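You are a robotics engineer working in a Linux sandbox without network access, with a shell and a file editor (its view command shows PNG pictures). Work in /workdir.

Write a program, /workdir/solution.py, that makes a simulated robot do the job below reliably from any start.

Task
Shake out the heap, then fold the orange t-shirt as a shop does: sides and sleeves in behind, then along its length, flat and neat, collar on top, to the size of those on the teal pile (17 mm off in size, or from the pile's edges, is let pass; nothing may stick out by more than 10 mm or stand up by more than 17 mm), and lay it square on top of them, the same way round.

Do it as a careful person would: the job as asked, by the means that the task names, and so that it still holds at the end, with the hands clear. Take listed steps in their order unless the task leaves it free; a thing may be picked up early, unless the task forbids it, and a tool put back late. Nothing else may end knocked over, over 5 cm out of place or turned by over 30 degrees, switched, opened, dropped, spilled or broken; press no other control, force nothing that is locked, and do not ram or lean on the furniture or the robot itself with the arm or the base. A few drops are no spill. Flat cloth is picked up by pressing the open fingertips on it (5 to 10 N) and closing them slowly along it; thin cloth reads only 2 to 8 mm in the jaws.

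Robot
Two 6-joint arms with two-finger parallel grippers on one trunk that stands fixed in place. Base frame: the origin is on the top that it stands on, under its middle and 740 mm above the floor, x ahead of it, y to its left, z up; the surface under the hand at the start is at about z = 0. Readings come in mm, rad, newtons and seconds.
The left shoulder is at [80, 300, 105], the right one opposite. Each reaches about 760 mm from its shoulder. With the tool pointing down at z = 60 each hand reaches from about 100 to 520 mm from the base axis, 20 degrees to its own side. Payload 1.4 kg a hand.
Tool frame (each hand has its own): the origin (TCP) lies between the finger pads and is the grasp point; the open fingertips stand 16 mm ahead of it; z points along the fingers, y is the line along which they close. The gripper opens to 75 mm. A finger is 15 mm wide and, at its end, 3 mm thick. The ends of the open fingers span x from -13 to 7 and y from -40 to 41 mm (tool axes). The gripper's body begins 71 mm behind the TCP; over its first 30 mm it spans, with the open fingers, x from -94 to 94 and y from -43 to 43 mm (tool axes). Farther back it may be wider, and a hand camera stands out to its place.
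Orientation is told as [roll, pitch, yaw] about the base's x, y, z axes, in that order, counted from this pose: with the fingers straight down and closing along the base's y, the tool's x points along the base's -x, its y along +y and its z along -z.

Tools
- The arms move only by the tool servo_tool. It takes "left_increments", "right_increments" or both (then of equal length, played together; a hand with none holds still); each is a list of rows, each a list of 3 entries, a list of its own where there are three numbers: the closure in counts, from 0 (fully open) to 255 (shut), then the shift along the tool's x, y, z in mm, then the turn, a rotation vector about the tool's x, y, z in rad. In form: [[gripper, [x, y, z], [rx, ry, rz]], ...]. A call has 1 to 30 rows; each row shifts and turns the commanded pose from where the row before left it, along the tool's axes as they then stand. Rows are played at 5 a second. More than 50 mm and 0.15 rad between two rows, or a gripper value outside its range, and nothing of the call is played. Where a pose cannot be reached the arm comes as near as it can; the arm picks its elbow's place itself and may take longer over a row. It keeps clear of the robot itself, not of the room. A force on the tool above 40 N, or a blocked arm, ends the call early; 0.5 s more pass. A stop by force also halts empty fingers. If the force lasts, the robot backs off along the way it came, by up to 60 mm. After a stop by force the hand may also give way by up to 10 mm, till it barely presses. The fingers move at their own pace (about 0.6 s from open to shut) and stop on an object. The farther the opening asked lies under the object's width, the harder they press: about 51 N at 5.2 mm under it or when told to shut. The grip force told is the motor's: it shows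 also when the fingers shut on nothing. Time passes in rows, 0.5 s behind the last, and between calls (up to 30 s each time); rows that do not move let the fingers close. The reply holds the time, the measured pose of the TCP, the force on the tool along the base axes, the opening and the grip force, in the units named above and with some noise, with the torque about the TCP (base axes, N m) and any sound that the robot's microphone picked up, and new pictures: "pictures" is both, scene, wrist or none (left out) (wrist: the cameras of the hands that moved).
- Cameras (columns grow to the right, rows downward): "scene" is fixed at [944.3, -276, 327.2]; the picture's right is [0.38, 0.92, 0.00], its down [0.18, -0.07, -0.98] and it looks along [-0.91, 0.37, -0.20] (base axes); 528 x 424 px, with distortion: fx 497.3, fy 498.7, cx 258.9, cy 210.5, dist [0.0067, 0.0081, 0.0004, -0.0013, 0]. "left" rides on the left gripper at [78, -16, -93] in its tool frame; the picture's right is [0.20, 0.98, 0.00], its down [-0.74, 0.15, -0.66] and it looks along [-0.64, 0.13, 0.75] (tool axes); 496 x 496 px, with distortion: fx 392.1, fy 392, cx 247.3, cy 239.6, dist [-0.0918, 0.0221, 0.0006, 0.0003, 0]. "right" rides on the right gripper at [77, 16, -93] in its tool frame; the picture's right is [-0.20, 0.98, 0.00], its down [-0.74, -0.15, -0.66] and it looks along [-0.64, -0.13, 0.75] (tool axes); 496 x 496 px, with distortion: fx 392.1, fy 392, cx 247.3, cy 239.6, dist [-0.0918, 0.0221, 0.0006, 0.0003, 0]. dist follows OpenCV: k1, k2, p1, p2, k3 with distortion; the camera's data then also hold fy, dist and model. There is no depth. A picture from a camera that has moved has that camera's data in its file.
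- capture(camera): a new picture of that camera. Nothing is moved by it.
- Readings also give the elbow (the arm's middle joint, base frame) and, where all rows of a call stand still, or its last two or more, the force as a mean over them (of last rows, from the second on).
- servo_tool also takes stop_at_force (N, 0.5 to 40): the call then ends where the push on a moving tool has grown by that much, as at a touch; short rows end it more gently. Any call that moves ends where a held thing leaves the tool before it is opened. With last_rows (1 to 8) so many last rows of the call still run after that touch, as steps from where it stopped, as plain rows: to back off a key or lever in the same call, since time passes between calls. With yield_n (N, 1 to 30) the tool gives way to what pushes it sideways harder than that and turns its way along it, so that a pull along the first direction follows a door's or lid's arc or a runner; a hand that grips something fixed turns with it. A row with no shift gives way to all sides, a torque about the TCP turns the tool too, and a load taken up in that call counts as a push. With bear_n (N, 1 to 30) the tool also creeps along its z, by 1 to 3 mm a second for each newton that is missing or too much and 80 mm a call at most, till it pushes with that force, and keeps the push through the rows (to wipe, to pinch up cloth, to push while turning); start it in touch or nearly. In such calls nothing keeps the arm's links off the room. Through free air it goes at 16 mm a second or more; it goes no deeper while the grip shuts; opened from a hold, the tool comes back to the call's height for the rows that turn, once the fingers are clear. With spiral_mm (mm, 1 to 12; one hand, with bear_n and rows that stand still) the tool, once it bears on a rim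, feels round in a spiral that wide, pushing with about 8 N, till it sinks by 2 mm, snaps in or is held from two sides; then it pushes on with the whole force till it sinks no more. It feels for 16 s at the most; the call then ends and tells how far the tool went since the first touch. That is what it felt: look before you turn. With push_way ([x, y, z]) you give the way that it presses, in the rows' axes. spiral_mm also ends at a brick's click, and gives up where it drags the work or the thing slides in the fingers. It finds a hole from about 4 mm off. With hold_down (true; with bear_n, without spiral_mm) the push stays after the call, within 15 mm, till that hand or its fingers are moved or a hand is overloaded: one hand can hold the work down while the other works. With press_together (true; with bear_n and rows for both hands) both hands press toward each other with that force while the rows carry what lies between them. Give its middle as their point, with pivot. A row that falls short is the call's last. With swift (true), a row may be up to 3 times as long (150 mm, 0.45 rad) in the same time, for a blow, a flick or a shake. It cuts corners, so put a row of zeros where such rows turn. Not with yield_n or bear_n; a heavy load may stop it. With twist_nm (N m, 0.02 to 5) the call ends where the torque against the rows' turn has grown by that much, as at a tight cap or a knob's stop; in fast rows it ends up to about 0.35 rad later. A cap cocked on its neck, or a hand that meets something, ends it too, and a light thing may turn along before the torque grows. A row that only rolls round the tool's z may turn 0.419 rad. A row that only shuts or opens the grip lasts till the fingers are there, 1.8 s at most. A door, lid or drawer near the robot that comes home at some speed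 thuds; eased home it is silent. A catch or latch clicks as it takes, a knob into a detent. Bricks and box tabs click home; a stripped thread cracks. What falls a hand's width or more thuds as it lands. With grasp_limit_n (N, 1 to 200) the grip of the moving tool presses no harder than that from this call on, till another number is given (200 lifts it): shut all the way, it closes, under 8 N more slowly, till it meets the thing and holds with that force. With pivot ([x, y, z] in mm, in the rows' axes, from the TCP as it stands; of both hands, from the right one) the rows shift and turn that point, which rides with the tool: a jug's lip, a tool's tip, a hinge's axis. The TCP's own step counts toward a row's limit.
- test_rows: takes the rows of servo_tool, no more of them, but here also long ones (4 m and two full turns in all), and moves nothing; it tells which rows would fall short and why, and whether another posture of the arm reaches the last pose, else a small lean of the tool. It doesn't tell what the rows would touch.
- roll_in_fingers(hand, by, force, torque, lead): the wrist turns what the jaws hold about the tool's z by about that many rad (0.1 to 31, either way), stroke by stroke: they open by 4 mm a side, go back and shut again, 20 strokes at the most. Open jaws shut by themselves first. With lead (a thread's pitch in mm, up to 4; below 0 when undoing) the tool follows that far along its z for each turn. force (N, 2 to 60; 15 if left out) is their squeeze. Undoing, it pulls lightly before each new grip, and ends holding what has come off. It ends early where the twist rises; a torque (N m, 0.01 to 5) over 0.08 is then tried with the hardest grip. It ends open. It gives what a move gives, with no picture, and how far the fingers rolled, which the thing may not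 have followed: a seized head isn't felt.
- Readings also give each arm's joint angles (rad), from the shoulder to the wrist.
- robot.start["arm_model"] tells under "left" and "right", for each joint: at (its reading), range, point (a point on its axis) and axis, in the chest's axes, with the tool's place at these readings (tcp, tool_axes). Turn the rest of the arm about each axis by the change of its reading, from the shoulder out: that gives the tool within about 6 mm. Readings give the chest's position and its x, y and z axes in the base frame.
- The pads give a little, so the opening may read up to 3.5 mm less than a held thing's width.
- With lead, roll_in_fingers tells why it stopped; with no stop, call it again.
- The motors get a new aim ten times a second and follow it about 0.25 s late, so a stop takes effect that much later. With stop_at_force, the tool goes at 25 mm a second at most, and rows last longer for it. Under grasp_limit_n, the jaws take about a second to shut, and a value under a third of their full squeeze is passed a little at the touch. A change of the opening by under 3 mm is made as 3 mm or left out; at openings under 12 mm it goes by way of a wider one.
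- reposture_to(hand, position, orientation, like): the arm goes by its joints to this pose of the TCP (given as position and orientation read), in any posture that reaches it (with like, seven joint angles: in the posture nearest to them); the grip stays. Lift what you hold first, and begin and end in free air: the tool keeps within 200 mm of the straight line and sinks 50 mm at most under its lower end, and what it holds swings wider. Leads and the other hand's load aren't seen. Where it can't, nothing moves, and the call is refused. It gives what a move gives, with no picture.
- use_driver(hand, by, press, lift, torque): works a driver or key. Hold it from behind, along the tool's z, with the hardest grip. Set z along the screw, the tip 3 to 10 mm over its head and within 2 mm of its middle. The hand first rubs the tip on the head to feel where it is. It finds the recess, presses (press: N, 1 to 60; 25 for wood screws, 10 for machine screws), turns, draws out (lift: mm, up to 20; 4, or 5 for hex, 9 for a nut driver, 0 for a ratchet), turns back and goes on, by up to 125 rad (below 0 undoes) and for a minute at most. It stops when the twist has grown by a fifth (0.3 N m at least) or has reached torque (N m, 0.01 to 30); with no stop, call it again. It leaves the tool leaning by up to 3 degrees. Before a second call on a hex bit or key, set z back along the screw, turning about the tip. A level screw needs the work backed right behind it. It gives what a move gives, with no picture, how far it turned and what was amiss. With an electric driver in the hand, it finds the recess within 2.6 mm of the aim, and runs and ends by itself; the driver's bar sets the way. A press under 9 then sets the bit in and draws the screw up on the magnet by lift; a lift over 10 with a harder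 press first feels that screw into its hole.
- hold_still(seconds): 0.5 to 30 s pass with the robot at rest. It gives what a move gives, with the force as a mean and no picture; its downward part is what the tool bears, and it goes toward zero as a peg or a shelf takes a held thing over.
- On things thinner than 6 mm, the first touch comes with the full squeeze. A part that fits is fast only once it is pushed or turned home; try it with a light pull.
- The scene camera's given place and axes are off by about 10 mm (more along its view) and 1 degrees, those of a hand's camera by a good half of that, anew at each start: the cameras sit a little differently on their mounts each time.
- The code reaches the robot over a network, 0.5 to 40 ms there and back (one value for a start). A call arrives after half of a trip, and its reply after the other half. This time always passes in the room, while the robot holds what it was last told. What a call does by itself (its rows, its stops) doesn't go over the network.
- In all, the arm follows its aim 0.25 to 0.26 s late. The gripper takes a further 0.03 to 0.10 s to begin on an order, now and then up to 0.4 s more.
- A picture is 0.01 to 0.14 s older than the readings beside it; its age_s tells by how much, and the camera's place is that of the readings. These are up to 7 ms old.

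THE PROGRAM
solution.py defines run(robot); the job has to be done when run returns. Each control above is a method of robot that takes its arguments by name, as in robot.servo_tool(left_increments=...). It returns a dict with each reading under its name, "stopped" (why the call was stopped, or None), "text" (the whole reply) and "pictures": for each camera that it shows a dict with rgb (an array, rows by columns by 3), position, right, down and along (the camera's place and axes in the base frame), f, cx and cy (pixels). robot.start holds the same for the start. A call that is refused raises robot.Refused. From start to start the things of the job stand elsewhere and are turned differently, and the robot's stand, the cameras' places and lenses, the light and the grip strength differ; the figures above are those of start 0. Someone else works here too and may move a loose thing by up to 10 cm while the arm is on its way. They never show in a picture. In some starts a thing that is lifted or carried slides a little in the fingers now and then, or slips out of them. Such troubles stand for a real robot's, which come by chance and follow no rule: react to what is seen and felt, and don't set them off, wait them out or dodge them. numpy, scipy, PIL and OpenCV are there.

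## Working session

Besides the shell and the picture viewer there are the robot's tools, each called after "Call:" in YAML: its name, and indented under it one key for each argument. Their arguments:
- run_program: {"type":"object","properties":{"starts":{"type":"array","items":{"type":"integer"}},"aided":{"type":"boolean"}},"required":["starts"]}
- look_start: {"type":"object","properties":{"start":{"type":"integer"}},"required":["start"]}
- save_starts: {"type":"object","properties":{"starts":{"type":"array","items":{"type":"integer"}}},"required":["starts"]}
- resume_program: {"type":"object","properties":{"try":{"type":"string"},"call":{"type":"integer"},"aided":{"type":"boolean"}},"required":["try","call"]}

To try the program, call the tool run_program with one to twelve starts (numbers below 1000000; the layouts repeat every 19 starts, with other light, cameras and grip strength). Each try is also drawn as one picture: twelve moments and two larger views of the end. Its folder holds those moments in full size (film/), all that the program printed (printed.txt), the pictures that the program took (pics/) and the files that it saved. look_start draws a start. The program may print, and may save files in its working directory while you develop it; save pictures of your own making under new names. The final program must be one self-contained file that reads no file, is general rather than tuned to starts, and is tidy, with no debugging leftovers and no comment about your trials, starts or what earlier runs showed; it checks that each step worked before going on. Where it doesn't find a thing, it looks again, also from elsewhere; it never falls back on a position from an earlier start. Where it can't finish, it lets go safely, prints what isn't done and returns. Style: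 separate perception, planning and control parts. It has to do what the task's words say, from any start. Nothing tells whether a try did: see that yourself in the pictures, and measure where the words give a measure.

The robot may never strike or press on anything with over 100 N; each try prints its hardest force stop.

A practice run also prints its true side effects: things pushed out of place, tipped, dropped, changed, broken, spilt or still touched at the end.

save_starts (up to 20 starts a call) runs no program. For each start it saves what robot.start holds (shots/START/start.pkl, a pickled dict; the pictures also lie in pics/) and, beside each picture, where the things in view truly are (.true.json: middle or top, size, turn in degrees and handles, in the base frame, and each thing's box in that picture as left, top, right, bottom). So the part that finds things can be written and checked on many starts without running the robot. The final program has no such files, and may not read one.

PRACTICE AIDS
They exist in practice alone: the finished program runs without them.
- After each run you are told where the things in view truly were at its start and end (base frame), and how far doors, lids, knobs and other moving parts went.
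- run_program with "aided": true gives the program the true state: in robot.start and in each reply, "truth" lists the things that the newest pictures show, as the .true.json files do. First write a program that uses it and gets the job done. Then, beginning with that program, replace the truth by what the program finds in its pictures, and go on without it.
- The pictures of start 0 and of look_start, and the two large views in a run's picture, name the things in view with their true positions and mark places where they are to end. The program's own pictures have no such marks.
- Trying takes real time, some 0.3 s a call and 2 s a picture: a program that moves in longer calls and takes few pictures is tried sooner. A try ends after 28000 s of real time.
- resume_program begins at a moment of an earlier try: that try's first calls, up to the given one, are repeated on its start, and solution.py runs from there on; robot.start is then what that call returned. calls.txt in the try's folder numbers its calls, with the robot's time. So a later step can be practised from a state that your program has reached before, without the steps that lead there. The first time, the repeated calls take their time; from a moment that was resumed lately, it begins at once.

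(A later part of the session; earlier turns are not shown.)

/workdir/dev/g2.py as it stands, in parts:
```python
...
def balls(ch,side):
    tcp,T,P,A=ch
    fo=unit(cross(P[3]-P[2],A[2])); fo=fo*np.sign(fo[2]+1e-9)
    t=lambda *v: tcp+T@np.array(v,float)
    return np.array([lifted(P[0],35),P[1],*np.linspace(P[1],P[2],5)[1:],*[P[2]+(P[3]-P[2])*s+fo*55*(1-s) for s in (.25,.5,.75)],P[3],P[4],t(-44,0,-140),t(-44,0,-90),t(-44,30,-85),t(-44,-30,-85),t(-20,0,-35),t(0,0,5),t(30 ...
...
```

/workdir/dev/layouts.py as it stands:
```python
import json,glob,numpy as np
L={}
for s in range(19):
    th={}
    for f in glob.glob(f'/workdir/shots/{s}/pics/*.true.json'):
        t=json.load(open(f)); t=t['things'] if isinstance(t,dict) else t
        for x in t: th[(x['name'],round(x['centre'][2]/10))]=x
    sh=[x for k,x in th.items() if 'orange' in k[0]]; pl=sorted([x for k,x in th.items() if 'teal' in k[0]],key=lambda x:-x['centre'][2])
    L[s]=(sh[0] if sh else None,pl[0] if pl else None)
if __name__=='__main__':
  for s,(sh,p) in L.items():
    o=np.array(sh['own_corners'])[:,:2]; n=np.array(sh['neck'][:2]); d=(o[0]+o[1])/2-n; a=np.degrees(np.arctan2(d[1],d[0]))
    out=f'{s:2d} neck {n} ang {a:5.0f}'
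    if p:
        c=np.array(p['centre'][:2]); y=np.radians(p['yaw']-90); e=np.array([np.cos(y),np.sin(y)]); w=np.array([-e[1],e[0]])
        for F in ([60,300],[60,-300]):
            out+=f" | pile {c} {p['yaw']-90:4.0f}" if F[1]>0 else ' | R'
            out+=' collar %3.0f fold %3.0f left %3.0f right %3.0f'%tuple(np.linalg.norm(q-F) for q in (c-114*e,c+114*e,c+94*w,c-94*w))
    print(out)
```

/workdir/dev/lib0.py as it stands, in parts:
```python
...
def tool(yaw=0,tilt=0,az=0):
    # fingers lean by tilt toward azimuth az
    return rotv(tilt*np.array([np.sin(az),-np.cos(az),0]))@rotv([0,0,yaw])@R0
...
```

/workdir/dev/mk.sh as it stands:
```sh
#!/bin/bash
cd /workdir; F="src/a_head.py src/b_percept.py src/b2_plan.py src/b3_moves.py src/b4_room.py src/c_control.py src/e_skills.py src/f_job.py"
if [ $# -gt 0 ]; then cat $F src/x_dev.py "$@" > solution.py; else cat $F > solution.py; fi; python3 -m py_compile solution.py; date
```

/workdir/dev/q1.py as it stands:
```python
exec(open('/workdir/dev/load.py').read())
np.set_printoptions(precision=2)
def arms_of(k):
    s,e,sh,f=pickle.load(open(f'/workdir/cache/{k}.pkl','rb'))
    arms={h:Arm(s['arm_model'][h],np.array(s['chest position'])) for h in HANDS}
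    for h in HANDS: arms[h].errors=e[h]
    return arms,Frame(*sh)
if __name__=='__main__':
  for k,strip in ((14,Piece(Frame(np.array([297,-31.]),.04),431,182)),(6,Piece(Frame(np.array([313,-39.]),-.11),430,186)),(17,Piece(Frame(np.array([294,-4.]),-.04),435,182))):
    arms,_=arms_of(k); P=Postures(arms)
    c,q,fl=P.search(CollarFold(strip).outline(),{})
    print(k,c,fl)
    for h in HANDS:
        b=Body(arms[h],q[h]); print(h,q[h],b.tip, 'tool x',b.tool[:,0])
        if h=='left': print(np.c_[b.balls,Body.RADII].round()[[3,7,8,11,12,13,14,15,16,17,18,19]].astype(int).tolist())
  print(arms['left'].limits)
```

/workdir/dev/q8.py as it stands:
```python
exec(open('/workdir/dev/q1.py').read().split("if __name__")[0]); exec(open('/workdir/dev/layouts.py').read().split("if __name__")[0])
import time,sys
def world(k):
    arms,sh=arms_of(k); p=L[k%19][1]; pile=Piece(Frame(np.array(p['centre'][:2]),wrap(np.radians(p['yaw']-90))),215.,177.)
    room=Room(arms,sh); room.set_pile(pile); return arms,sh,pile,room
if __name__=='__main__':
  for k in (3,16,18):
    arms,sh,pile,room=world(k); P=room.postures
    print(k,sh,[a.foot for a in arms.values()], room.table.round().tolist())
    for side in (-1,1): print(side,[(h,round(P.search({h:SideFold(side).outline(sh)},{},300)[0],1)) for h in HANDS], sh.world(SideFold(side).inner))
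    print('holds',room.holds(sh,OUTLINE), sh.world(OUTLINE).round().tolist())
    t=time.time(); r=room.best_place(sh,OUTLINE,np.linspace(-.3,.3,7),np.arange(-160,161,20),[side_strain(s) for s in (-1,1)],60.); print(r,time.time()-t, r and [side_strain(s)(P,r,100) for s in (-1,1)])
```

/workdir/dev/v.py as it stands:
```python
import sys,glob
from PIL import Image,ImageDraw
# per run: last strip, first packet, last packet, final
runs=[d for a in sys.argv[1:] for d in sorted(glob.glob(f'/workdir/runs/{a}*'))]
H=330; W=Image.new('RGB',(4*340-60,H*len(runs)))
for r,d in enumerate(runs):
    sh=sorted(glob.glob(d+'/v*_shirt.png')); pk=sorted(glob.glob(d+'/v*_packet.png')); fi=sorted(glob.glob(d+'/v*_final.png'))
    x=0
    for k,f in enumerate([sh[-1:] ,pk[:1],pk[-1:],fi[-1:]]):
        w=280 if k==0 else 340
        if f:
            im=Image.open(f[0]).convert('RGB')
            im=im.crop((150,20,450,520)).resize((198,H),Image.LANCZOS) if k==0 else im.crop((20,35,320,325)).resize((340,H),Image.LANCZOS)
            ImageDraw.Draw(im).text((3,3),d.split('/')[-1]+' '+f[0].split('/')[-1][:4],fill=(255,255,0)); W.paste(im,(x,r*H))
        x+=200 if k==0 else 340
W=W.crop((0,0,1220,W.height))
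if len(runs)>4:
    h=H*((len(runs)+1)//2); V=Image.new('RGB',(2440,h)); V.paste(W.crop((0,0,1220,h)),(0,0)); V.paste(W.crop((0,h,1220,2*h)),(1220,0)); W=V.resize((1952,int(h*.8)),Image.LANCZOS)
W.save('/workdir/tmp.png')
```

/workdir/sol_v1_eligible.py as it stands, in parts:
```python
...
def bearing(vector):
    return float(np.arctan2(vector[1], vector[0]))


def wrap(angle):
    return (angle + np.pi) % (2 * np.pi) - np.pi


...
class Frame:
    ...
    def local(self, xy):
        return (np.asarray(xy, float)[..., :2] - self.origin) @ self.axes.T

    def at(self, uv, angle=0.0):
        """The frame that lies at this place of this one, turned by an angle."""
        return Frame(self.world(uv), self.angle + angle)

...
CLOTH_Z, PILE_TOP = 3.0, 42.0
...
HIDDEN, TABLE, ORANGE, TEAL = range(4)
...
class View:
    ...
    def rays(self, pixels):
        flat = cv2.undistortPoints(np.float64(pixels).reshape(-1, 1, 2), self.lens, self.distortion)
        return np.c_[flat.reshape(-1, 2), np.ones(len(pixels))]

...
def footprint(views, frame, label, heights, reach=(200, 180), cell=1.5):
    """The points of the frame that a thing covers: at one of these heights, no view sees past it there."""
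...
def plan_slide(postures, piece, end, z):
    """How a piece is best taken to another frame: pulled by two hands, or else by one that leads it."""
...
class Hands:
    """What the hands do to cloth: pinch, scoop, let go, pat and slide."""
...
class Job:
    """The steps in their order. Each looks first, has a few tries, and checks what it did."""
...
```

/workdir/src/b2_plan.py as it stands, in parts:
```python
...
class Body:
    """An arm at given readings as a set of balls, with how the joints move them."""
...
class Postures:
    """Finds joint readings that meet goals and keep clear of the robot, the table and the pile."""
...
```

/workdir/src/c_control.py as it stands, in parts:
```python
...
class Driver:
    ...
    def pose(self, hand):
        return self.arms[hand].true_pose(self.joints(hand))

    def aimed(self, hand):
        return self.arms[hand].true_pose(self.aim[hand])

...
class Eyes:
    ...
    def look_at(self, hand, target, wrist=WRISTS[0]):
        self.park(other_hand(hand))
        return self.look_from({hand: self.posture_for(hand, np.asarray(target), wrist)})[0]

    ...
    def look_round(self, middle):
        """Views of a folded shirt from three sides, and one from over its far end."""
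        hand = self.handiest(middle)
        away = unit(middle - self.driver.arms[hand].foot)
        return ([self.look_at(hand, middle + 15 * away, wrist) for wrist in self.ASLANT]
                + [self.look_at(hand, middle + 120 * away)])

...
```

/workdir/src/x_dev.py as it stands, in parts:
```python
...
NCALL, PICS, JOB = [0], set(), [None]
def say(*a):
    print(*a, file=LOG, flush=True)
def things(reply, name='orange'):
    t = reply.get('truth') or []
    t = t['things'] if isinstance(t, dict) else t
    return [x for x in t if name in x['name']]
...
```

```bash
cd /workdir && for s in 54 35 22 55 48 52 43 23 31; do d=runs/046_start$s; echo "=== $s"; grep -E "^R" $d/log.txt | grep -vE "own|pinch|== step|R shirt|sleeve|height|fold_side|calibrated" | sed -E 's/np.float64//g; s/t=.*real=[0-9]+//; s/^R +//; s/0000000+[0-9]//g; s/9999999+[0-9]/9/g; s/1.1102230246251565e-16/0/; s/.slide., .slide_to.//' | cut -c1-215 | awk '/^pile/{if(p++)next} {print}'; done; python3 dev/v.py 046
```

```text
=== 54
pile 52 (219,78,1.05) 215x182 [([-1.0, -1.0], 0.1), ([-14.0, -11.0], -2.9)]
slide 60 (471,-328,1.01) -> (432,-308,0.91) {'left': ([177.0, 126.0], 0.0), 'right': ([-142.0, 126.0], 0.0)}
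plan [] 9 []
strip (436,-320,0.89) 436x166
slide 114 (436,-320,0.89) -> (361,-270,0.59) {'right': ([-89.0, 43.0], 0.0)}
plan [] 1 []
strip (377,-284,0.54) 438x168
slide 126 (377,-284,0.54) -> (352,-259,0.39) {'right': ([-89.0, 44.0], 0.0)}
plan [] 0 []
strip (362,-264,0.40) 436x166
plan ['fold_in_half', 'run'] 65 ['right']
nip 144 True [3.6, 3.7]
packet 155 (493,-206,3.56) 220x178
packet 166 (492,-208,3.55) 220x180
slide 166 (492,-208,3.55) -> (432,-238,6.45) None
slide 166 (492,-208,3.55) -> (462,-223,5.00) {'right': ([0.0, 0.0], (1.4))}
plan [] 2 ['right']
packet 179 (472,-213,4.83) 222x180
slide 179 (472,-213,4.83) -> (412,-213,5.89) {'right': ([0.0, 0.0], (1.4))}
plan [] 0 []
packet 194 (431,-212,5.68) 224x179
slide 194 (431,-212,5.68) -> (431,-242,6.32) {'right': ([0.0, 0.0], (1.4))}
plan [] 0 []
packet 207 (421,-235,6.22) 224x178
packet 221 (421,-236,6.24) 223x180
plan ['lay_on_pile', 'run'] 29 ['left']
scoop 226 True [7.5, 6.3] {'left': (0), 'right': (0.2)}
FAIL 232 move<slip_out<lay_on_pile None ["left hand out of reach, approached as far as the arm can: row 9 (row 9: the arm would meet the robot's body; short by 5.0 mm and 0.035 rad)"]
anchor 233 right {'left'} [-0.6  0.5 -0. ] t_joint angles: [0.538, 0.819, 0.0, 1.148, 1.436, 0.578, -0.442]|right_elbow: [242.9, -190.9, 285.0]|chest position: [-0.0, -0.1, 105.0]|chest axes: [[1.0, 0.0, 0.0], [0.0,
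anchor 235 left set() [-0.3 -0.8 -0. ] t_joint angles: [-0.438, -0.136, 0.0, 1.583, 1.396, 1.573, 0.003]|right_elbow: [46.1, -292.9, 367.0]|chest position: [-0.0, -0.1, 105.0]|chest axes: [[1.0, 0.0, 0.0], [0.0, 1.0
FINAL box u -117.5 107.5 v -97.5 99.0 rect [-5.  1.] [196. 225.] 0.0 sides [(-87, 96), (-91, 97), (-97, 99), (-94, 97), (-87, 88), (-79, 84)] ends [(-102, 106), (-104, 107), (-104, 106)]
=== 35
pile 52 (221,75,1.06) 215x182 [([0.0, 2.0], -0.5), ([-13.0, -7.0], -3.5)]
slide 63 (473,-328,1.01) -> (432,-308,1.11) {'left': ([177.0, 126.0], 0.0), 'right': ([-142.0, 126.0], 0.0)}
plan [] 9 []
strip (438,-316,1.05) 434x166
slide 123 (438,-316,1.05) -> (363,-241,0.75) {'right': ([-44.0, 43.0], 0.0)}
plan [] 1 []
strip (375,-260,0.72) 431x164
slide 138 (375,-260,0.72) -> (350,-235,0.57) {'left': ([176.0, 0.0], 0.0), 'right': ([-140.0, 0.0], 0.0)}
plan [] 14 []
strip (362,-240,0.57) 426x166
slide 154 (362,-240,0.57) -> (362,-265,0.57) {'left': ([173.0, 0.0], 0.0), 'right': ([-139.0, 0.0], 0.0)}
plan [] 16 []
strip (364,-255,0.57) 433x166
plan ['fold_in_half', 'run'] 64 ['right']
nip 175 True [2.8, 2.5]
packet 186 (485,-180,3.74) 222x172
packet 197 (485,-180,3.75) 222x177
slide 197 (485,-180,3.75) -> (425,-180,5.96) {'right': ([0.0, 0.0], (1.1))}
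plan [] 2 ['right']
packet 210 (433,-178,5.86) 229x174
packet 226 (431,-178,5.82) 229x174
plan ['lay_on_pile', 'run'] 42 []
scoop 231 True [5.0, 7.4] {'left': (0), 'right': (0.2)}
packet 248 (424,-179,5.81) 226x182
plan ['lay_on_pile', 'run'] 42 []
scoop 253 True [8.0, 8.6] {'left': (0), 'right': (0.2)}
FINAL box u -119.0 110.5 v -106.5 81.0 rect [ -4. -12.] [189. 228.] 1.1 sides [(-96, 79), (-102, 79), (-106, 79), (-102, 79), (-91, 75), (-82, 72)] ends [(-111, 110), (-108, 109), (-101, 104)]
=== 22
pile 52 (250,54,0.75) 213x176 [([2.0, 2.0], -1.2), ([-8.0, 1.0], -3.2)]
slide 65 (410,-347,0.80) -> (430,-347,0.80) {'left': ([177.0, 126.0], 0.0), 'right': ([-142.0, -126.0], 0.0)}
plan [] 10 []
strip (419,-348,0.75) 431x169
slide 130 (419,-348,0.75) -> (369,-298,0.30) {'right': ([-132.0, 44.0], 0.0)}
plan [] 1 []
strip (384,-303,0.31) 433x170
slide 145 (384,-303,0.31) -> (359,-303,0.31) {'right': ([-132.0, 45.0], 0.0)}
plan [] 0 []
strip (376,-304,0.31) 436x170
slide 160 (376,-304,0.31) -> (376,-329,0.31) {'right': ([0.0, -45.0], 0.0)}
plan [] 0 []
strip (374,-318,0.29) 430x170
plan ['fold_in_half', 'run'] 73 ['right']
nip 180 True [3.0, 1.9]
packet 191 (509,-281,3.55) 215x180
packet 202 (510,-280,3.49) 213x180
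slide 202 (510,-280,3.49) -> (510,-280,6.13) None
slide 202 (510,-280,3.49) -> (510,-280,4.81) {'right': ([0.0, 0.0], (1.4))}
plan [] 2 ['right']
packet 215 (515,-260,4.71) 218x182
slide 215 (515,-260,4.71) -> (485,-260,6.06) {'right': ([0.0, 0.0], (1.4))}
plan [] 1 []
packet 228 (485,-257,5.90) 218x180
packet 244 (485,-257,5.90) 218x178
plan ['lay_on_pile', 'run'] 29 ['left']
scoop 249 True [4.6, 7.0] {'left': (0.4), 'right': (0.2)}
packet 266 (480,-261,5.94) 218x183
plan ['lay_on_pile', 'run'] 28 ['left']
scoop 271 True [7.0, 8.1] {'left': (0.4), 'right': (0.2)}
FAIL 277 move<slip_out<lay_on_pile None ["left hand out of reach, approached as far as the arm can: row 11 (row 11: the arm would meet the robot's body; short by 28.0 mm and 0.087 rad)"]
anchor 278 right {'left'} [-0.4  0.8  0.4] ght_joint angles: [0.367, 0.579, 0.0, 1.318, 1.417, 0.475, -0.269]|right_elbow: [214.1, -241.0, 326.0]|chest position: [0.1, 0.0, 104.9]|chest axes: [[1.0, 0.0, 0.0], [0.0,
anchor 280 left {'left'} [0. 0. 0.] 0]|right_elbow: [43.9, -292.0, 365.8]|right joints allow a turn about the tool's z of: [2.094, -2.094]|chest position: [0.1, 0.0, 104.9]|chest axes: [[1.0, 0.0, 0.0], [0.0, 1.0, 0
anchor 286 left set() [ 0.4 -0.4 -0.6] ght_joint angles: [-0.45, -0.145, 0.0, 1.593, 1.396, 1.567, -0.002]|right_elbow: [43.9, -292.0, 365.8]|chest position: [0.1, 0.0, 104.9]|chest axes: [[1.0, 0.0, 0.0], [0.0, 1.0
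FINAL box u -114.5 112.0 v -99.0 85.5 rect [-1. -7.] [186. 223.] -1.6 sides [(-87, 84), (-93, 81), (-99, 84), (-97, 85), (-91, 81), (-85, 73)] ends [(-102, 107), (-99, 109), (-102, 110)]
=== 55
pile 59 (346,419,-0.32) 217x180 [([-2.0, -2.0], 0.3), ([-9.0, -7.0], -2.7)]
strip (290,-0,-0.02) 434x176
plan ['fold_in_half', 'run'] 16 []
nip 121 True [2.7, 3.1]
packet 132 (433,-2,3.16) 228x186
packet 145 (432,-5,3.14) 225x184
slide 145 (432,-5,3.14) -> (372,25,5.68) {'right': ([0.0, 0.0], (1.4))}
plan [] 1 ['right']
packet 160 (378,24,5.55) 225x186
packet 174 (378,25,5.56) 222x184
plan ['lay_on_pile', 'run'] 31 []
scoop 179 True [7.0, 7.8] {'left': (0.8), 'right': (0)}
FINAL box u -114.5 113.5 v -99.0 96.0 rect [ 0. -2.] [195. 227.] -0.8 sides [(-93, 94), (-96, 96), (-99, 96), (-97, 94), (-93, 91), (-91, 87)] ends [(-108, 110), (-99, 113), (-99, 112)]
=== 48
pile 61 (302,386,-0.45) 211x176 [([0.0, 1.0], -1.3), ([-6.0, -7.0], -3.3)]
slide 72 (312,-67,0.16) -> (312,-7,0.16) {'left': ([177.0, 126.0], 1.6), 'right': ([-142.0, 126.0], 1.6)}
plan [] 3 ['right']
strip (304,-21,0.16) 432x174
plan ['fold_in_half', 'run'] 26 []
nip 145 True [3.4, 3.4]
packet 156 (440,7,3.26) 222x180
packet 167 (435,2,3.25) 218x180
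slide 167 (435,2,3.25) -> (405,-28,5.67) {'right': ([0.0, 0.0], (1.4))}
plan [] 1 ['right']
packet 180 (391,-39,5.58) 220x181
packet 196 (391,-37,5.58) 219x182
plan ['lay_on_pile', 'run'] 33 []
scoop 201 True [8.0, 4.9] {'left': (0.8), 'right': (-0.39)}
packet 219 (388,-28,5.62) 218x188
plan ['lay_on_pile', 'run'] 33 []
scoop 224 True [7.2, 8.0] {'left': (0.8), 'right': (-0.39)}
FINAL box u -120.5 101.5 v -105.0 94.5 rect [-8. -3.] [197. 221.] 2.4 sides [(-105, 90), (-99, 91), (-96, 94), (-90, 94), (-82, 94), (-69, 94)] ends [(-116, 91), (-107, 101), (-113, 97)]
TROUBLE Trouble('the shirt does not lie square') 
=== 52
pile 57 (388,286,0.13) 216x182 [([-2.0, 1.0], 0.6), ([-14.0, -7.0], -2.4)]
slide 69 (348,-157,0.04) -> (328,-16,0.14) {'left': ([177.0, 126.0], 1.6), 'right': ([-142.0, 126.0], 1.6)}
plan [] 8 ['right']
strip (326,-17,0.11) 434x162
plan ['fold_in_half', 'run'] 19 []
nip 137 True [3.4, 3.1]
packet 148 (463,0,3.25) 218x174
packet 159 (460,6,3.28) 219x176
slide 159 (460,6,3.28) -> (430,-54,5.99) {'right': ([0.0, 0.0], (1.4))}
plan [] 3 ['right']
packet 172 (426,-49,5.88) 222x176
packet 188 (424,-47,5.89) 222x176
plan ['lay_on_pile', 'run'] 23 []
scoop 193 True [7.1, 7.8] {'left': (0.2), 'right': (0)}
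FINAL box u -114.5 106.0 v -94.5 88.5 rect [-4. -3.] [183. 220.] 0.0 sides [(-91, 84), (-94, 88), (-94, 82), (-94, 82), (-91, 79), (-90, 76)] ends [(-104, 103), (-99, 106), (-104, 103)]
=== 43
pile 59 (353,369,0.05) 214x179 [([-1.0, -3.0], -0.9), ([-11.0, -7.0], -2.9)]
strip (284,12,-0.01) 435x170
plan ['fold_in_half', 'run'] 21 []
nip 126 True [3.1, 3.5]
packet 139 (423,11,3.14) 224x178
packet 150 (423,13,3.15) 226x184
slide 150 (423,13,3.15) -> (393,13,5.84) {'right': ([0.0, 0.0], (1.4))}
plan [] 2 ['right']
packet 164 (398,24,5.71) 226x183
packet 180 (398,24,5.71) 225x183
plan ['lay_on_pile', 'run'] 25 ['right']
scoop 185 True [5.2, 7.0] {'left': (0.4), 'right': (0)}
packet 202 (397,26,5.73) 224x186
plan ['lay_on_pile', 'run'] 24 ['right']
scoop 207 True [7.3, 8.4] {'left': (0.4), 'right': (0)}
FINAL box u -116.0 109.0 v -93.0 94.5 rect [-4.  1.] [188. 225.] 0.0 sides [(-90, 93), (-90, 93), (-93, 94), (-93, 90), (-91, 85), (-90, 81)] ends [(-107, 104), (-107, 109), (-105, 109)]
=== 23
pile 59 (262,482,-0.32) 213x179 [([-5.0, -1.0], -0.7), ([-13.0, -6.0], -2.7)]
strip (300,-31,-0.01) 435x174
plan ['fold_in_half', 'run'] 18 []
nip 119 True [3.1, 3.1]
packet 130 (441,-35,3.14) 223x184
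packet 141 (439,-37,3.13) 220x186
slide 141 (439,-37,3.13) -> (379,23,5.68) {'right': ([0.0, 0.0], (1.4))}
plan [] 1 ['right']
packet 156 (387,31,5.55) 225x186
packet 172 (387,31,5.56) 224x188
plan ['lay_on_pile', 'run'] 40 ['right']
scoop 177 True [5.8, 7.7] {'left': (0.8), 'right': (-0.39)}
FINAL box u -117.5 112.0 v -94.5 103.5 rect [-5. -0.] [198. 225.] -4.4 sides [(-91, 103), (-94, 102), (-93, 100), (-93, 97), (-91, 91), (-87, 85)] ends [(-107, 88), (-104, 103), (-108, 112)]
=== 31
pile 59 (402,512,-0.27) 213x179 [([-2.0, -2.0], -1.4), ([-11.0, -6.0], -3.4)]
strip (300,-2,-0.18) 438x176
plan ['fold_in_half', 'run'] 21 []
nip 121 True [3.0, 2.7]
packet 132 (439,-30,3.03) 221x187
packet 143 (435,-34,3.01) 221x188
slide 143 (435,-34,3.01) -> (405,26,5.68) {'right': ([0.0, 0.0], (1.4))}
plan [] 1 ['right']
packet 158 (411,16,5.53) 220x186
packet 174 (411,16,5.54) 220x187
plan ['lay_on_pile', 'run'] 35 ['right']
scoop 179 True [8.0, 8.0] {'left': (0.8), 'right': (0)}
FINAL box u -114.5 118.0 v -96.0 105.0 rect [1. 4.] [193. 225.] -4.4 sides [(-75, 100), (-87, 105), (-85, 102), (-88, 99), (-91, 96), (-94, 87)] ends [(-99, 106), (-99, 113), (-107, 118)]
```

View /workdir/tmp.png

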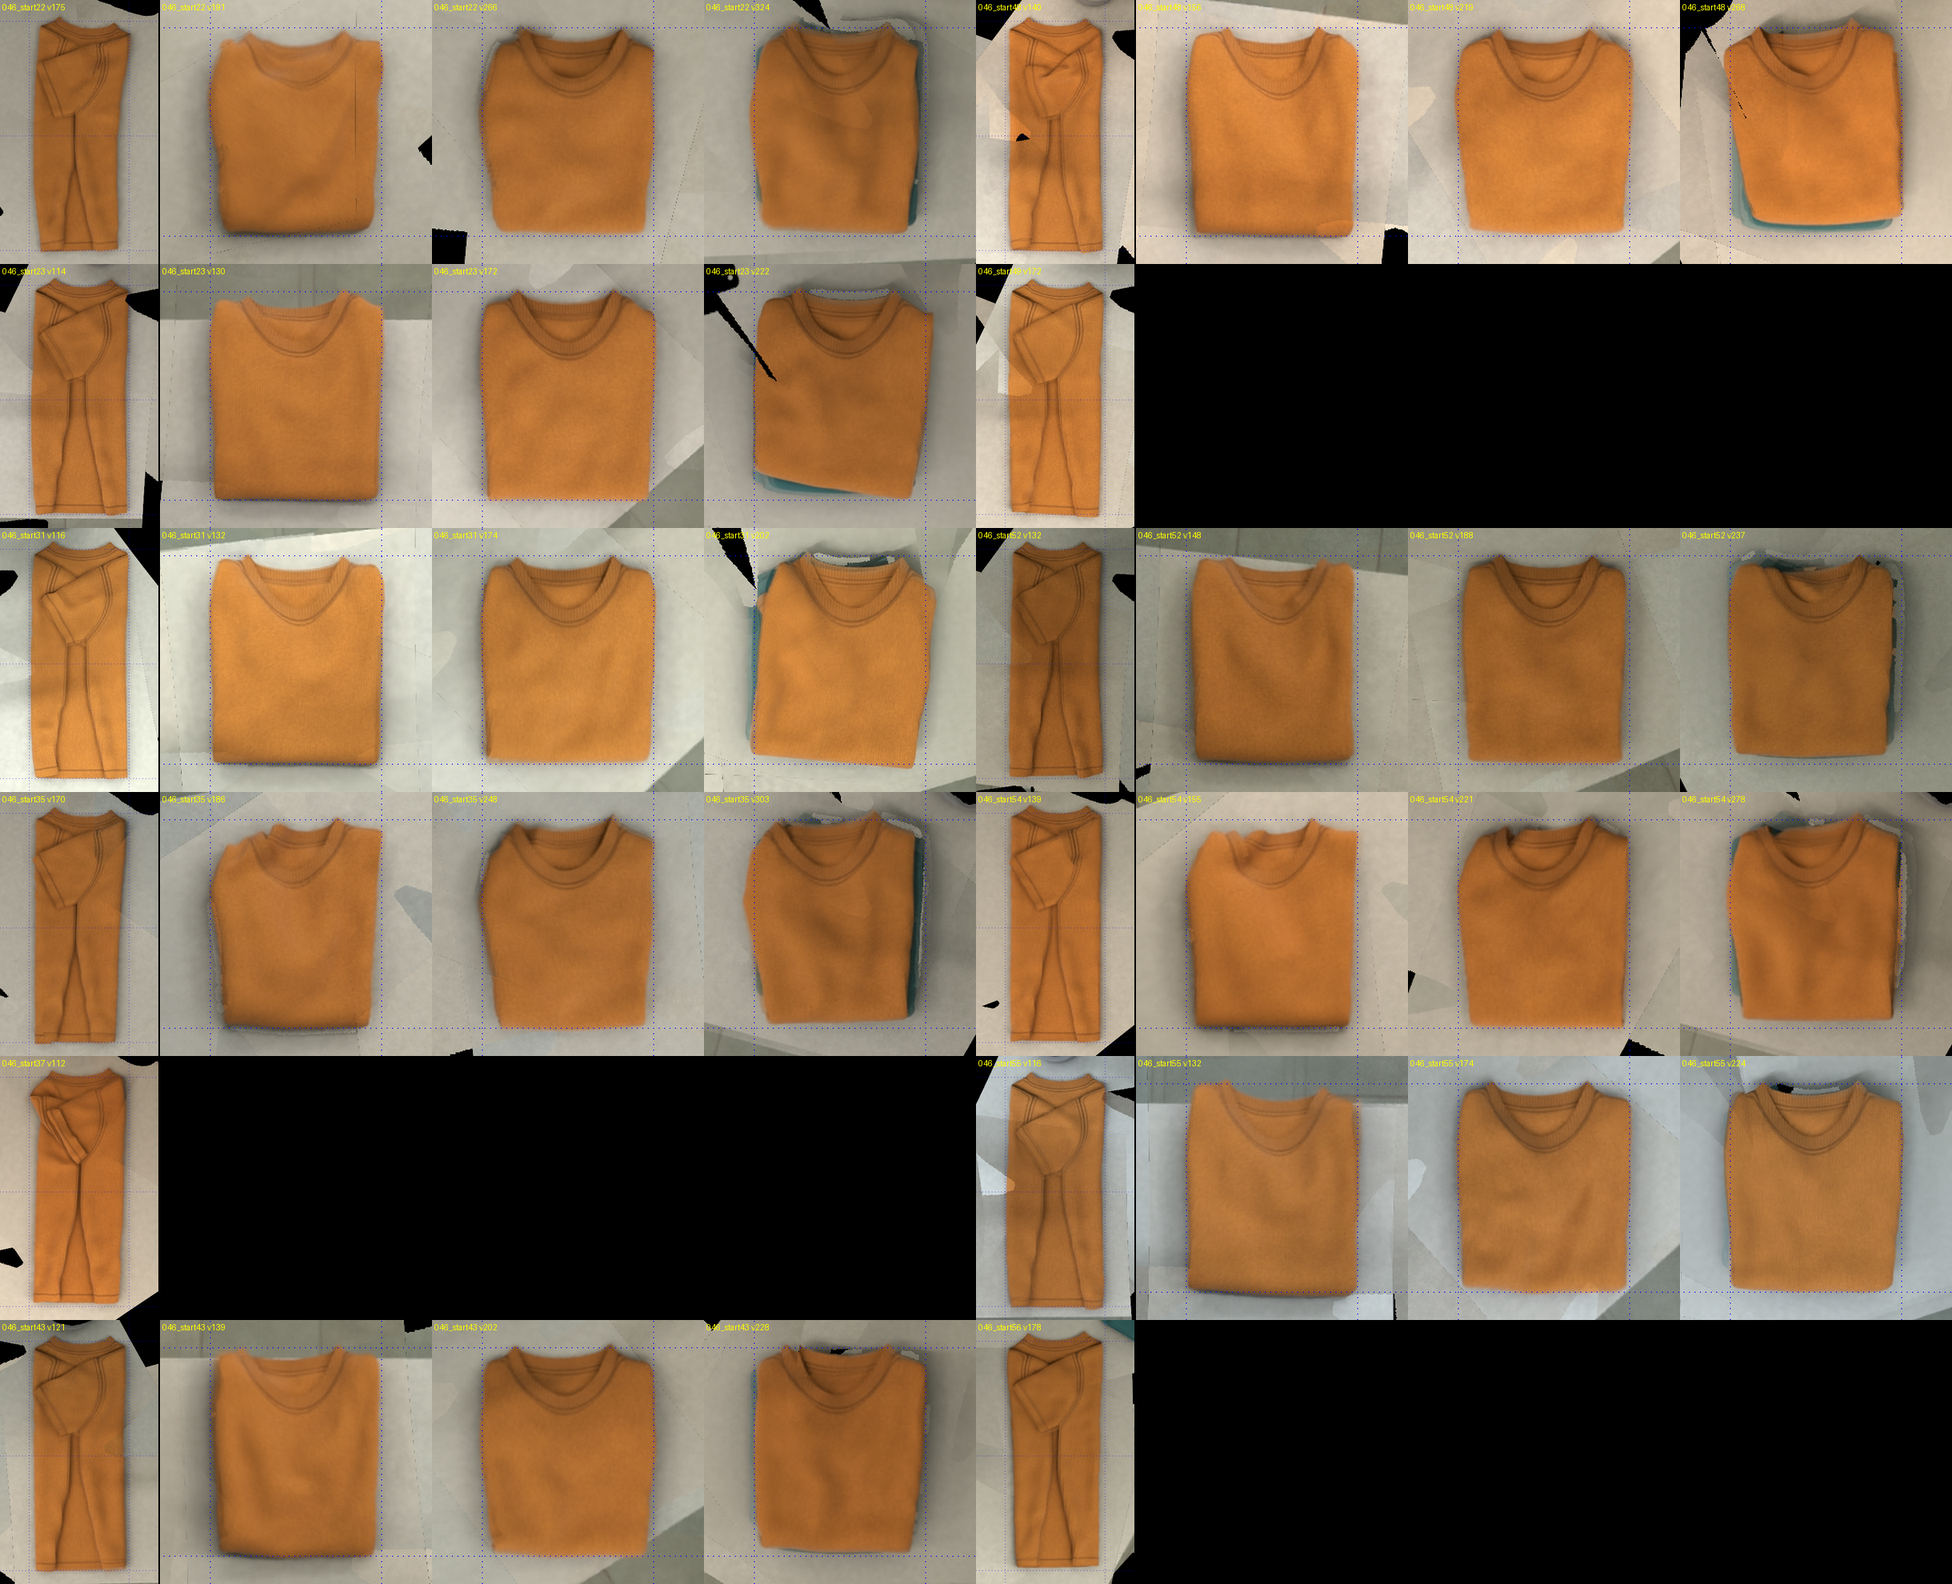

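```bash
cd /workdir && grep "== step" runs/046_start48/log.txt runs/046_start23/log.txt runs/046_start35/log.txt | grep "step 7"; cat > dev/e34.py <<'EOF'

RESUME = ('046_start23', 7)
def truth(job):
    f = job.pile.frame; r = job.driver.reply
    o = things(r); t = sorted(things(r, 'teal'), key=lambda x: -x['centre'][2])
    say('R   truth', [(f.local(x['centre']).round().tolist(), f.local(x['neck']).round().tolist(), f.local(np.array(x['corners'])).round().tolist(), x['top_z']) for x in o], [(f.local(x['centre']).round().tolist(), x['yaw']) for x in t])
def look(job):
    views = job.eyes.look_round(job.pile.frame.origin)
    footprint(views, job.pile.frame, ORANGE, np.arange(PILE_TOP + 6, PILE_TOP + 30, 4)); truth(job)
def finish(job):
    look(job); f = job.pile.frame
    for force, move, ang in ((4., (0, 0), 0.12), (4., (0, -12), 0), (2., (0, 12), 0), (6., (12, 0), 0)):
        slide = plan_slide(job.postures, job.pile, f.at(move, ang), PILE_TOP + 14)
        say('R == try', force, move, ang)
        job.hands.slide(slide, force); look(job)
Job.finish = finish
EOF
dev/mk.sh dev/e34.py; cat > dev/q16.py <<'EOF'
exec(open('/workdir/dev/q8.py').read().split("if __name__=='__main__':\n  for k in (3")[0])
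arms,sh,pile,room=world(49)
for q in ([1.888,-0.604,2.704,0.894,2.084,-1.025],[2.058,-0.483,2.7,0.946,2.22,-0.721]):
    b=Body(arms['right'],np.array(q))
    D=np.linalg.norm(b.balls[12:,None]-b.balls[:8],axis=2)-Body.RADII[12:,None]-Body.RADII[:8]
    for k in np.argsort(D.ravel())[:5]:
        i,j=np.unravel_index(k,D.shape); print(i+12,j,D[i,j].round(),b.balls[i+12].round(),b.balls[j].round())
    D=np.linalg.norm(b.balls[4:,None]-Postures.POLE[:,:3],axis=2)-Body.RADII[4:,None]-30
    i,j=np.unravel_index(D.argmin(),D.shape); print('pole',i+4,D.min().round(),b.balls[i+4].round(),Postures.POLE[j], b.tool[:,0])
EOF
python3 dev/q16.py
```

```text
runs/046_start48/log.txt:R == step 7 flattening it square on the pile at call 230 t 495 real 2219
runs/046_start23/log.txt:R == step 7 flattening it square on the pile at call 183 t 418 real 2189
runs/046_start35/log.txt:R == step 7 flattening it square on the pile at call 259 t 666 real 2820
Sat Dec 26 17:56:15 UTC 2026
15 3 18.0 [  38. -176.   94.] [  54. -281.  105.]
13 3 19.0 [  33. -176.  155.] [  54. -281.  105.]
14 3 20.0 [  54. -162.  112.] [  54. -281.  105.]
15 1 30.0 [  38. -176.   94.] [  60. -230.    0.]
15 2 39.0 [  38. -176.   94.] [  60. -300.   35.]
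pole 12 73.0 [   9. -146.  183.] [ -2.8   0.  200.   30. ] [ 0.88 -0.34  0.32]
13 3 16.0 [  15. -180.  144.] [  51. -282.  105.]
14 3 17.0 [  42. -167.  105.] [  51. -282.  105.]
15 3 20.0 [  27. -178.   84.] [  51. -282.  105.]
15 1 24.0 [  27. -178.   84.] [  60. -230.    0.]
18 3 32.0 [  91. -202.  151.] [  51. -282.  105.]
pole 12 79.0 [ -18. -152.  165.] [  0.56   0.   160.    30.  ] [ 0.81 -0.43  0.4 ]
```

Call:
resume_program:
  try: "046_start23"
  call: 222
  aided: true

```text
start 23: the program ran to its end; ended at 617 s after 60 calls; force stops 0; side effects: none; picture: runs/047_start23/film.png
truly, at the start (base frame, mm): orange t-shirt middle [291.0, -32.0, 2.0], its own corners (two of the hem, then the upper outer ends) [[520.0, 138.0, 2.0], [525.0, -195.0, 2.0], [180.0, -286.0, 3.0], [172.0, 218.0, 3.0]], the middle of its top edge [88.0, -35.0, 2.0], 100% lying open; folded teal t-shirt middle [257.0, 483.0, 31.0], turned 71.0 degrees; folded teal t-shirt middle [248.0, 481.0, 10.0], turned 69.0 degrees
truly, at the end (base frame, mm): orange t-shirt middle [262.0, 480.0, 54.0], its own corners (two of the hem, then the upper outer ends) [[168.0, 443.0, 47.0], [211.0, 573.0, 47.0], [207.0, 451.0, 59.0], [270.0, 518.0, 47.0]], the middle of its top edge [158.0, 521.0, 43.0], 27% lying open; folded teal t-shirt middle [257.0, 483.0, 31.0], turned 71.0 degrees; folded teal t-shirt middle [248.0, 481.0, 10.0], turned 69.0 degrees
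```

```bash
cd /workdir; grep -E "^R|<slide" runs/047_start23/log.txt | sed -E 's/np.float64//g; s/t=.*real=[0-9]+//' | grep -v "final own\|descend\|travel"| cut -c1-250
```

```text
R == step 7 flattening it square on the pile at call 0 t 521 real 1242
R FINAL box u -117.5 113.5 v -94.5 103.5 rect [-5. -0.] [197. 225.] -4.3 sides [(-93, 102), (-94, 102), (-93, 99), (-93, 97), (-91, 93), (-88, 85)] ends [(-108, 88), (-104, 103), (-108, 113)]
R   truth [([4.0, -1.0], [-107.0, 4.0], [[112.0, 75.0], [-91.0, 98.0], [-107.0, -84.0], [77.0, -95.0]], 74.0)] [([-1.0, -1.0], 71.0), ([-9.0, -6.0], 69.0)]
R slide 8 (259,483,-0.32) -> (259,483,-0.20) {'left': ([0.0, 0.0], (1.4))}
R == try 4.0 (0, 0) 0.12
R   plan ['slide', 'finish'] 0 []
  [11] move<slide<finish             l aim[257.6 483.   64. ] off[1.7 0.7 3.4] z[   1    1 -100] F[0.8 0.8 1.1] e=1.89 w=74.5 
  [12] move<slide<finish             l aim[259.  480.4  49.7] off[-2.5  2.8  4.8] z[   0    1 -100] F[-0.8 -0.1  3.3] e=1.92 w=74.5 
  [13] follow<rise<slide             l aim[256.5 483.3 129.5] off[-0.8  0.3 -3.6] z[   2   -2 -100] F[ 0.6 -0.6 -0.9] e=1.66 w=74.5 
R FINAL box u -117.5 113.5 v -94.5 103.5 rect [-4. -0.] [198. 226.] -3.6 sides [(-93, 102), (-94, 102), (-93, 100), (-93, 97), (-91, 91), (-88, 85)] ends [(-108, 88), (-104, 103), (-108, 113)]
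R   truth [([4.0, -1.0], [-107.0, 4.0], [[111.0, 76.0], [-91.0, 98.0], [-107.0, -84.0], [77.0, -95.0]], 74.0)] [([-1.0, -1.0], 71.0), ([-9.0, -6.0], 69.0)]
R slide 21 (259,483,-0.32) -> (255,472,-0.32) {'left': ([0.0, 0.0], (1.6))}
R == try 4.0 (0, -12) 0
R   plan ['slide', 'finish'] 0 []
  [24] move<slide<finish             l aim[257.8 482.5  64. ] off[0.6 1.5 4.5] z[   1    1 -100] F[0.  1.1 0.1] e=1.86 w=74.5 
  [25] move<slide<finish             l aim[255.7 468.9  50. ] off[3.  9.6 4.9] z[   1    2 -100] F[1.4 2.5 3.7] e=1.93 w=74.5 
  [26] follow<rise<slide             l aim[258.7 478.5 129.9] off[-0.1  0.2 -3.5] z[   2   -1 -100] F[-0.2  0.1 -0.9] e=1.66 w=74.5 
R FINAL box u -117.5 112.0 v -94.5 102.0 rect [-5. -1.] [197. 224.] -4.6 sides [(-93, 102), (-94, 102), (-93, 99), (-94, 96), (-93, 91), (-88, 84)] ends [(-107, 89), (-102, 103), (-107, 112)]
R   truth [([4.0, -2.0], [-107.0, 4.0], [[112.0, 75.0], [-90.0, 97.0], [-107.0, -84.0], [77.0, -96.0]], 74.0)] [([-1.0, -1.0], 71.0), ([-9.0, -6.0], 69.0)]
R slide 34 (259,483,-0.32) -> (262,495,-0.32) {'left': ([0.0, 0.0], (1.6))}
R == try 2.0 (0, 12) 0
R   plan ['slide', 'finish'] 0 []
  [37] move<slide<finish             l aim[258.2 482.7  64. ] off[0.5 1.6 4.7] z[   1    1 -100] F[-0.1  0.5  0.5] e=1.86 w=74.5 
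  [38] move<slide<finish             l aim[262.8 492.9  52.7] off[-4.2 -3.9  2.7] z[  -1   -1 -100] F[-0.3 -1.5  2.2] e=1.87 w=74.5 
  [39] follow<rise<slide             l aim[258.6 489.  130.3] off[-0.6  0.1 -4.3] z[   2   -1 -100] F[-0.4 -1.7 -1.1] e=1.64 w=74.5 
R FINAL box u -117.5 113.5 v -94.5 102.0 rect [-5. -1.] [197. 225.] -4.6 sides [(-93, 102), (-94, 102), (-93, 99), (-93, 96), (-91, 91), (-87, 84)] ends [(-108, 88), (-104, 103), (-107, 113)]
R   truth [([4.0, -1.0], [-107.0, 4.0], [[112.0, 75.0], [-90.0, 97.0], [-107.0, -84.0], [77.0, -95.0]], 74.0)] [([-1.0, -1.0], 71.0), ([-9.0, -6.0], 69.0)]
R slide 47 (259,483,-0.32) -> (270,480,-0.32) {'left': ([0.0, 0.0], (1.6))}
R == try 6.0 (12, 0) 0
R   plan ['slide', 'finish'] 0 []
  [50] move<slide<finish             l aim[257.9 482.2  64. ] off[1.5 2.5 4.9] z[   1    1 -100] F[-0.4  0.2  0.1] e=1.85 w=74.5 
  [51] move<slide<finish             l aim[271.6 475.1  46.3] off[-8.4  6.   7.6] z[  -2    0 -100] F[-3.4  0.3  4.1] e=1.87 w=74.5 
  [52] follow<rise<slide             l aim[263.1 481.1 128.9] off[-2.7  0.5 -2.3] z[   3   -2 -100] F[ 0.3  0.3 -0.6] e=1.64 w=74.5 
R FINAL box u -117.5 113.5 v -94.5 102.0 rect [-5. -1.] [196. 225.] -4.5 sides [(-93, 102), (-94, 100), (-93, 99), (-94, 96), (-91, 91), (-90, 84)] ends [(-108, 89), (-104, 103), (-108, 113)]
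R   truth [([4.0, -2.0], [-107.0, 4.0], [[112.0, 75.0], [-90.0, 97.0], [-107.0, -84.0], [77.0, -96.0]], 74.0)] [([-1.0, -1.0], 71.0), ([-9.0, -6.0], 69.0)]
```

```bash
cd /workdir && python3 - <<'EOF'
s=open('dev/e34.py').read()
s=s.replace("((4., (0, 0), 0.12), (4., (0, -12), 0), (2., (0, 12), 0), (6., (12, 0), 0))","((4., (0, 0), 0.35), (4., (0, -28), 0), (7., (0, 0), 0.35), (7., (28, 0), 0), (7., (0, 28), 0))").replace("    look(job); f = job.pile.frame","    f = job.pile.frame")
s=s.replace("job.hands.slide(slide, force); look(job)","job.hands.slide(slide, force); job.eyes.look_at('left', f.origin); truth(job)")
s+='''
_rise = Hands.rise
def rise(self, *hands, **k):
    d = self.driver; f = JOB[0].pile.frame
    for h in hands: say('R   hand', f.local(d.pose(h)[0]), f.local(d.aimed(h)[0]), 'turn', round(float(wrap(bearing(d.pose(h)[1][:, 1]) - f.angle)), 3), round(float(wrap(bearing(d.aimed(h)[1][:, 1]) - f.angle)), 3), d.reply[h + '_wrist_force'])
    return _rise(self, *hands, **k)
Hands.rise = rise
'''
open('dev/e34.py','w').write(s)
EOF
dev/mk.sh dev/e34.py
```

```text
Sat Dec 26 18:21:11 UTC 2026
```

Call:
resume_program:
  try: "046_start23"
  call: 222
  aided: true

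```text
start 23: the program ran to its end; ended at 585 s after 35 calls; force stops 0; side effects: none; picture: runs/048_start23/film.png
truly, at the start (base frame, mm): orange t-shirt middle [291.0, -32.0, 2.0], its own corners (two of the hem, then the upper outer ends) [[520.0, 138.0, 2.0], [525.0, -195.0, 2.0], [180.0, -286.0, 3.0], [172.0, 218.0, 3.0]], the middle of its top edge [88.0, -35.0, 2.0], 100% lying open; folded teal t-shirt middle [257.0, 483.0, 31.0], turned 71.0 degrees; folded teal t-shirt middle [248.0, 481.0, 10.0], turned 69.0 degrees
truly, at the end (base frame, mm): orange t-shirt middle [271.0, 477.0, 54.0], its own corners (two of the hem, then the upper outer ends) [[177.0, 440.0, 47.0], [216.0, 572.0, 47.0], [218.0, 444.0, 60.0], [276.0, 517.0, 47.0]], the middle of its top edge [166.0, 510.0, 43.0], 27% lying open; folded teal t-shirt middle [264.0, 482.0, 31.0], turned 72.0 degrees; folded teal t-shirt middle [255.0, 480.0, 10.0], turned 69.0 degrees
```

```bash
cd /workdir; grep -E "^R" runs/048_start23/log.txt | sed -E 's/np.float64//g; s/t=.*real=[0-9]+//' | grep -v "final own\|descend\|travel\|plan"| cut -c1-250
```

```text
R == step 7 flattening it square on the pile at call 0 t 521 real 2
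R slide 0 (259,483,-0.32) -> (259,483,0.03) {'left': ([0.0, 0.0], (1.4))}
R == try 4.0 (0, 0) 0.35
R   hand [-4.  -1.8] [ 1.8 -1.4] turn 1.698 1.72 [-2.0, -0.8, 1.5]
R   truth [([4.0, -2.0], [-107.0, 2.0], [[111.0, 76.0], [-91.0, 97.0], [-105.0, -85.0], [78.0, -95.0]], 74.0)] [([-1.0, -1.0], 71.0), ([-9.0, -6.0], 69.0)]
R slide 7 (259,483,-0.32) -> (250,457,-0.32) {'left': ([0.0, 0.0], (1.6))}
R == try 4.0 (0, -28) 0
R   hand [  3.9 -19.2] [  2.5 -30.1] turn 1.56 1.57 [0.4, 2.3, 3.6]
R   truth [([5.0, -4.0], [-105.0, -0.0], [[111.0, 75.0], [-91.0, 89.0], [-106.0, -87.0], [80.0, -96.0]], 76.0)] [([-1.0, -1.0], 71.0), ([-9.0, -6.0], 69.0)]
R slide 14 (259,483,-0.32) -> (259,483,0.03) {'left': ([0.0, 0.0], (1.4))}
R == try 7.0 (0, 0) 0.35
R   hand [-4.7 -1.5] [ 3.8 -3. ] turn 1.692 1.72 [-2.5, 0.1, 4.4]
R   truth [([5.0, -4.0], [-104.0, -3.0], [[110.0, 76.0], [-93.0, 84.0], [-104.0, -88.0], [81.0, -96.0]], 75.0)] [([-1.0, -1.0], 71.0), ([-9.0, -6.0], 69.0)]
R slide 21 (259,483,-0.32) -> (285,475,-0.32) {'left': ([0.0, 0.0], (1.6))}
R == try 7.0 (28, 0) 0
R   TEAL MOVED 25 move<slide<finish [ 7. -4.]
R   hand [15.5 -3.2] [31.4 -3.4] turn 1.563 1.57 [-2.6, 0.5, 4.5]
R   truth [([14.0, -6.0], [-95.0, -8.0], [[118.0, 75.0], [-86.0, 80.0], [-93.0, -92.0], [91.0, -97.0]], 75.0)] [([7.0, -3.0], 72.0), ([-2.0, -8.0], 69.0)]
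R slide 28 (259,483,-0.32) -> (267,510,-0.32) {'left': ([0.0, 0.0], (1.6))}
R == try 7.0 (0, 28) 0
R   TEAL MOVED 32 move<slide<finish [0. 3.]
R   hand [-1.2 12.7] [ 4.2 24.1] turn 1.572 1.57 [-2.6, -3.9, 4.3]
R   truth [([14.0, -2.0], [-96.0, -4.0], [[118.0, 79.0], [-88.0, 86.0], [-93.0, -89.0], [91.0, -93.0]], 75.0)] [([6.0, 0.0], 72.0), ([-2.0, -4.0], 69.0)]
```

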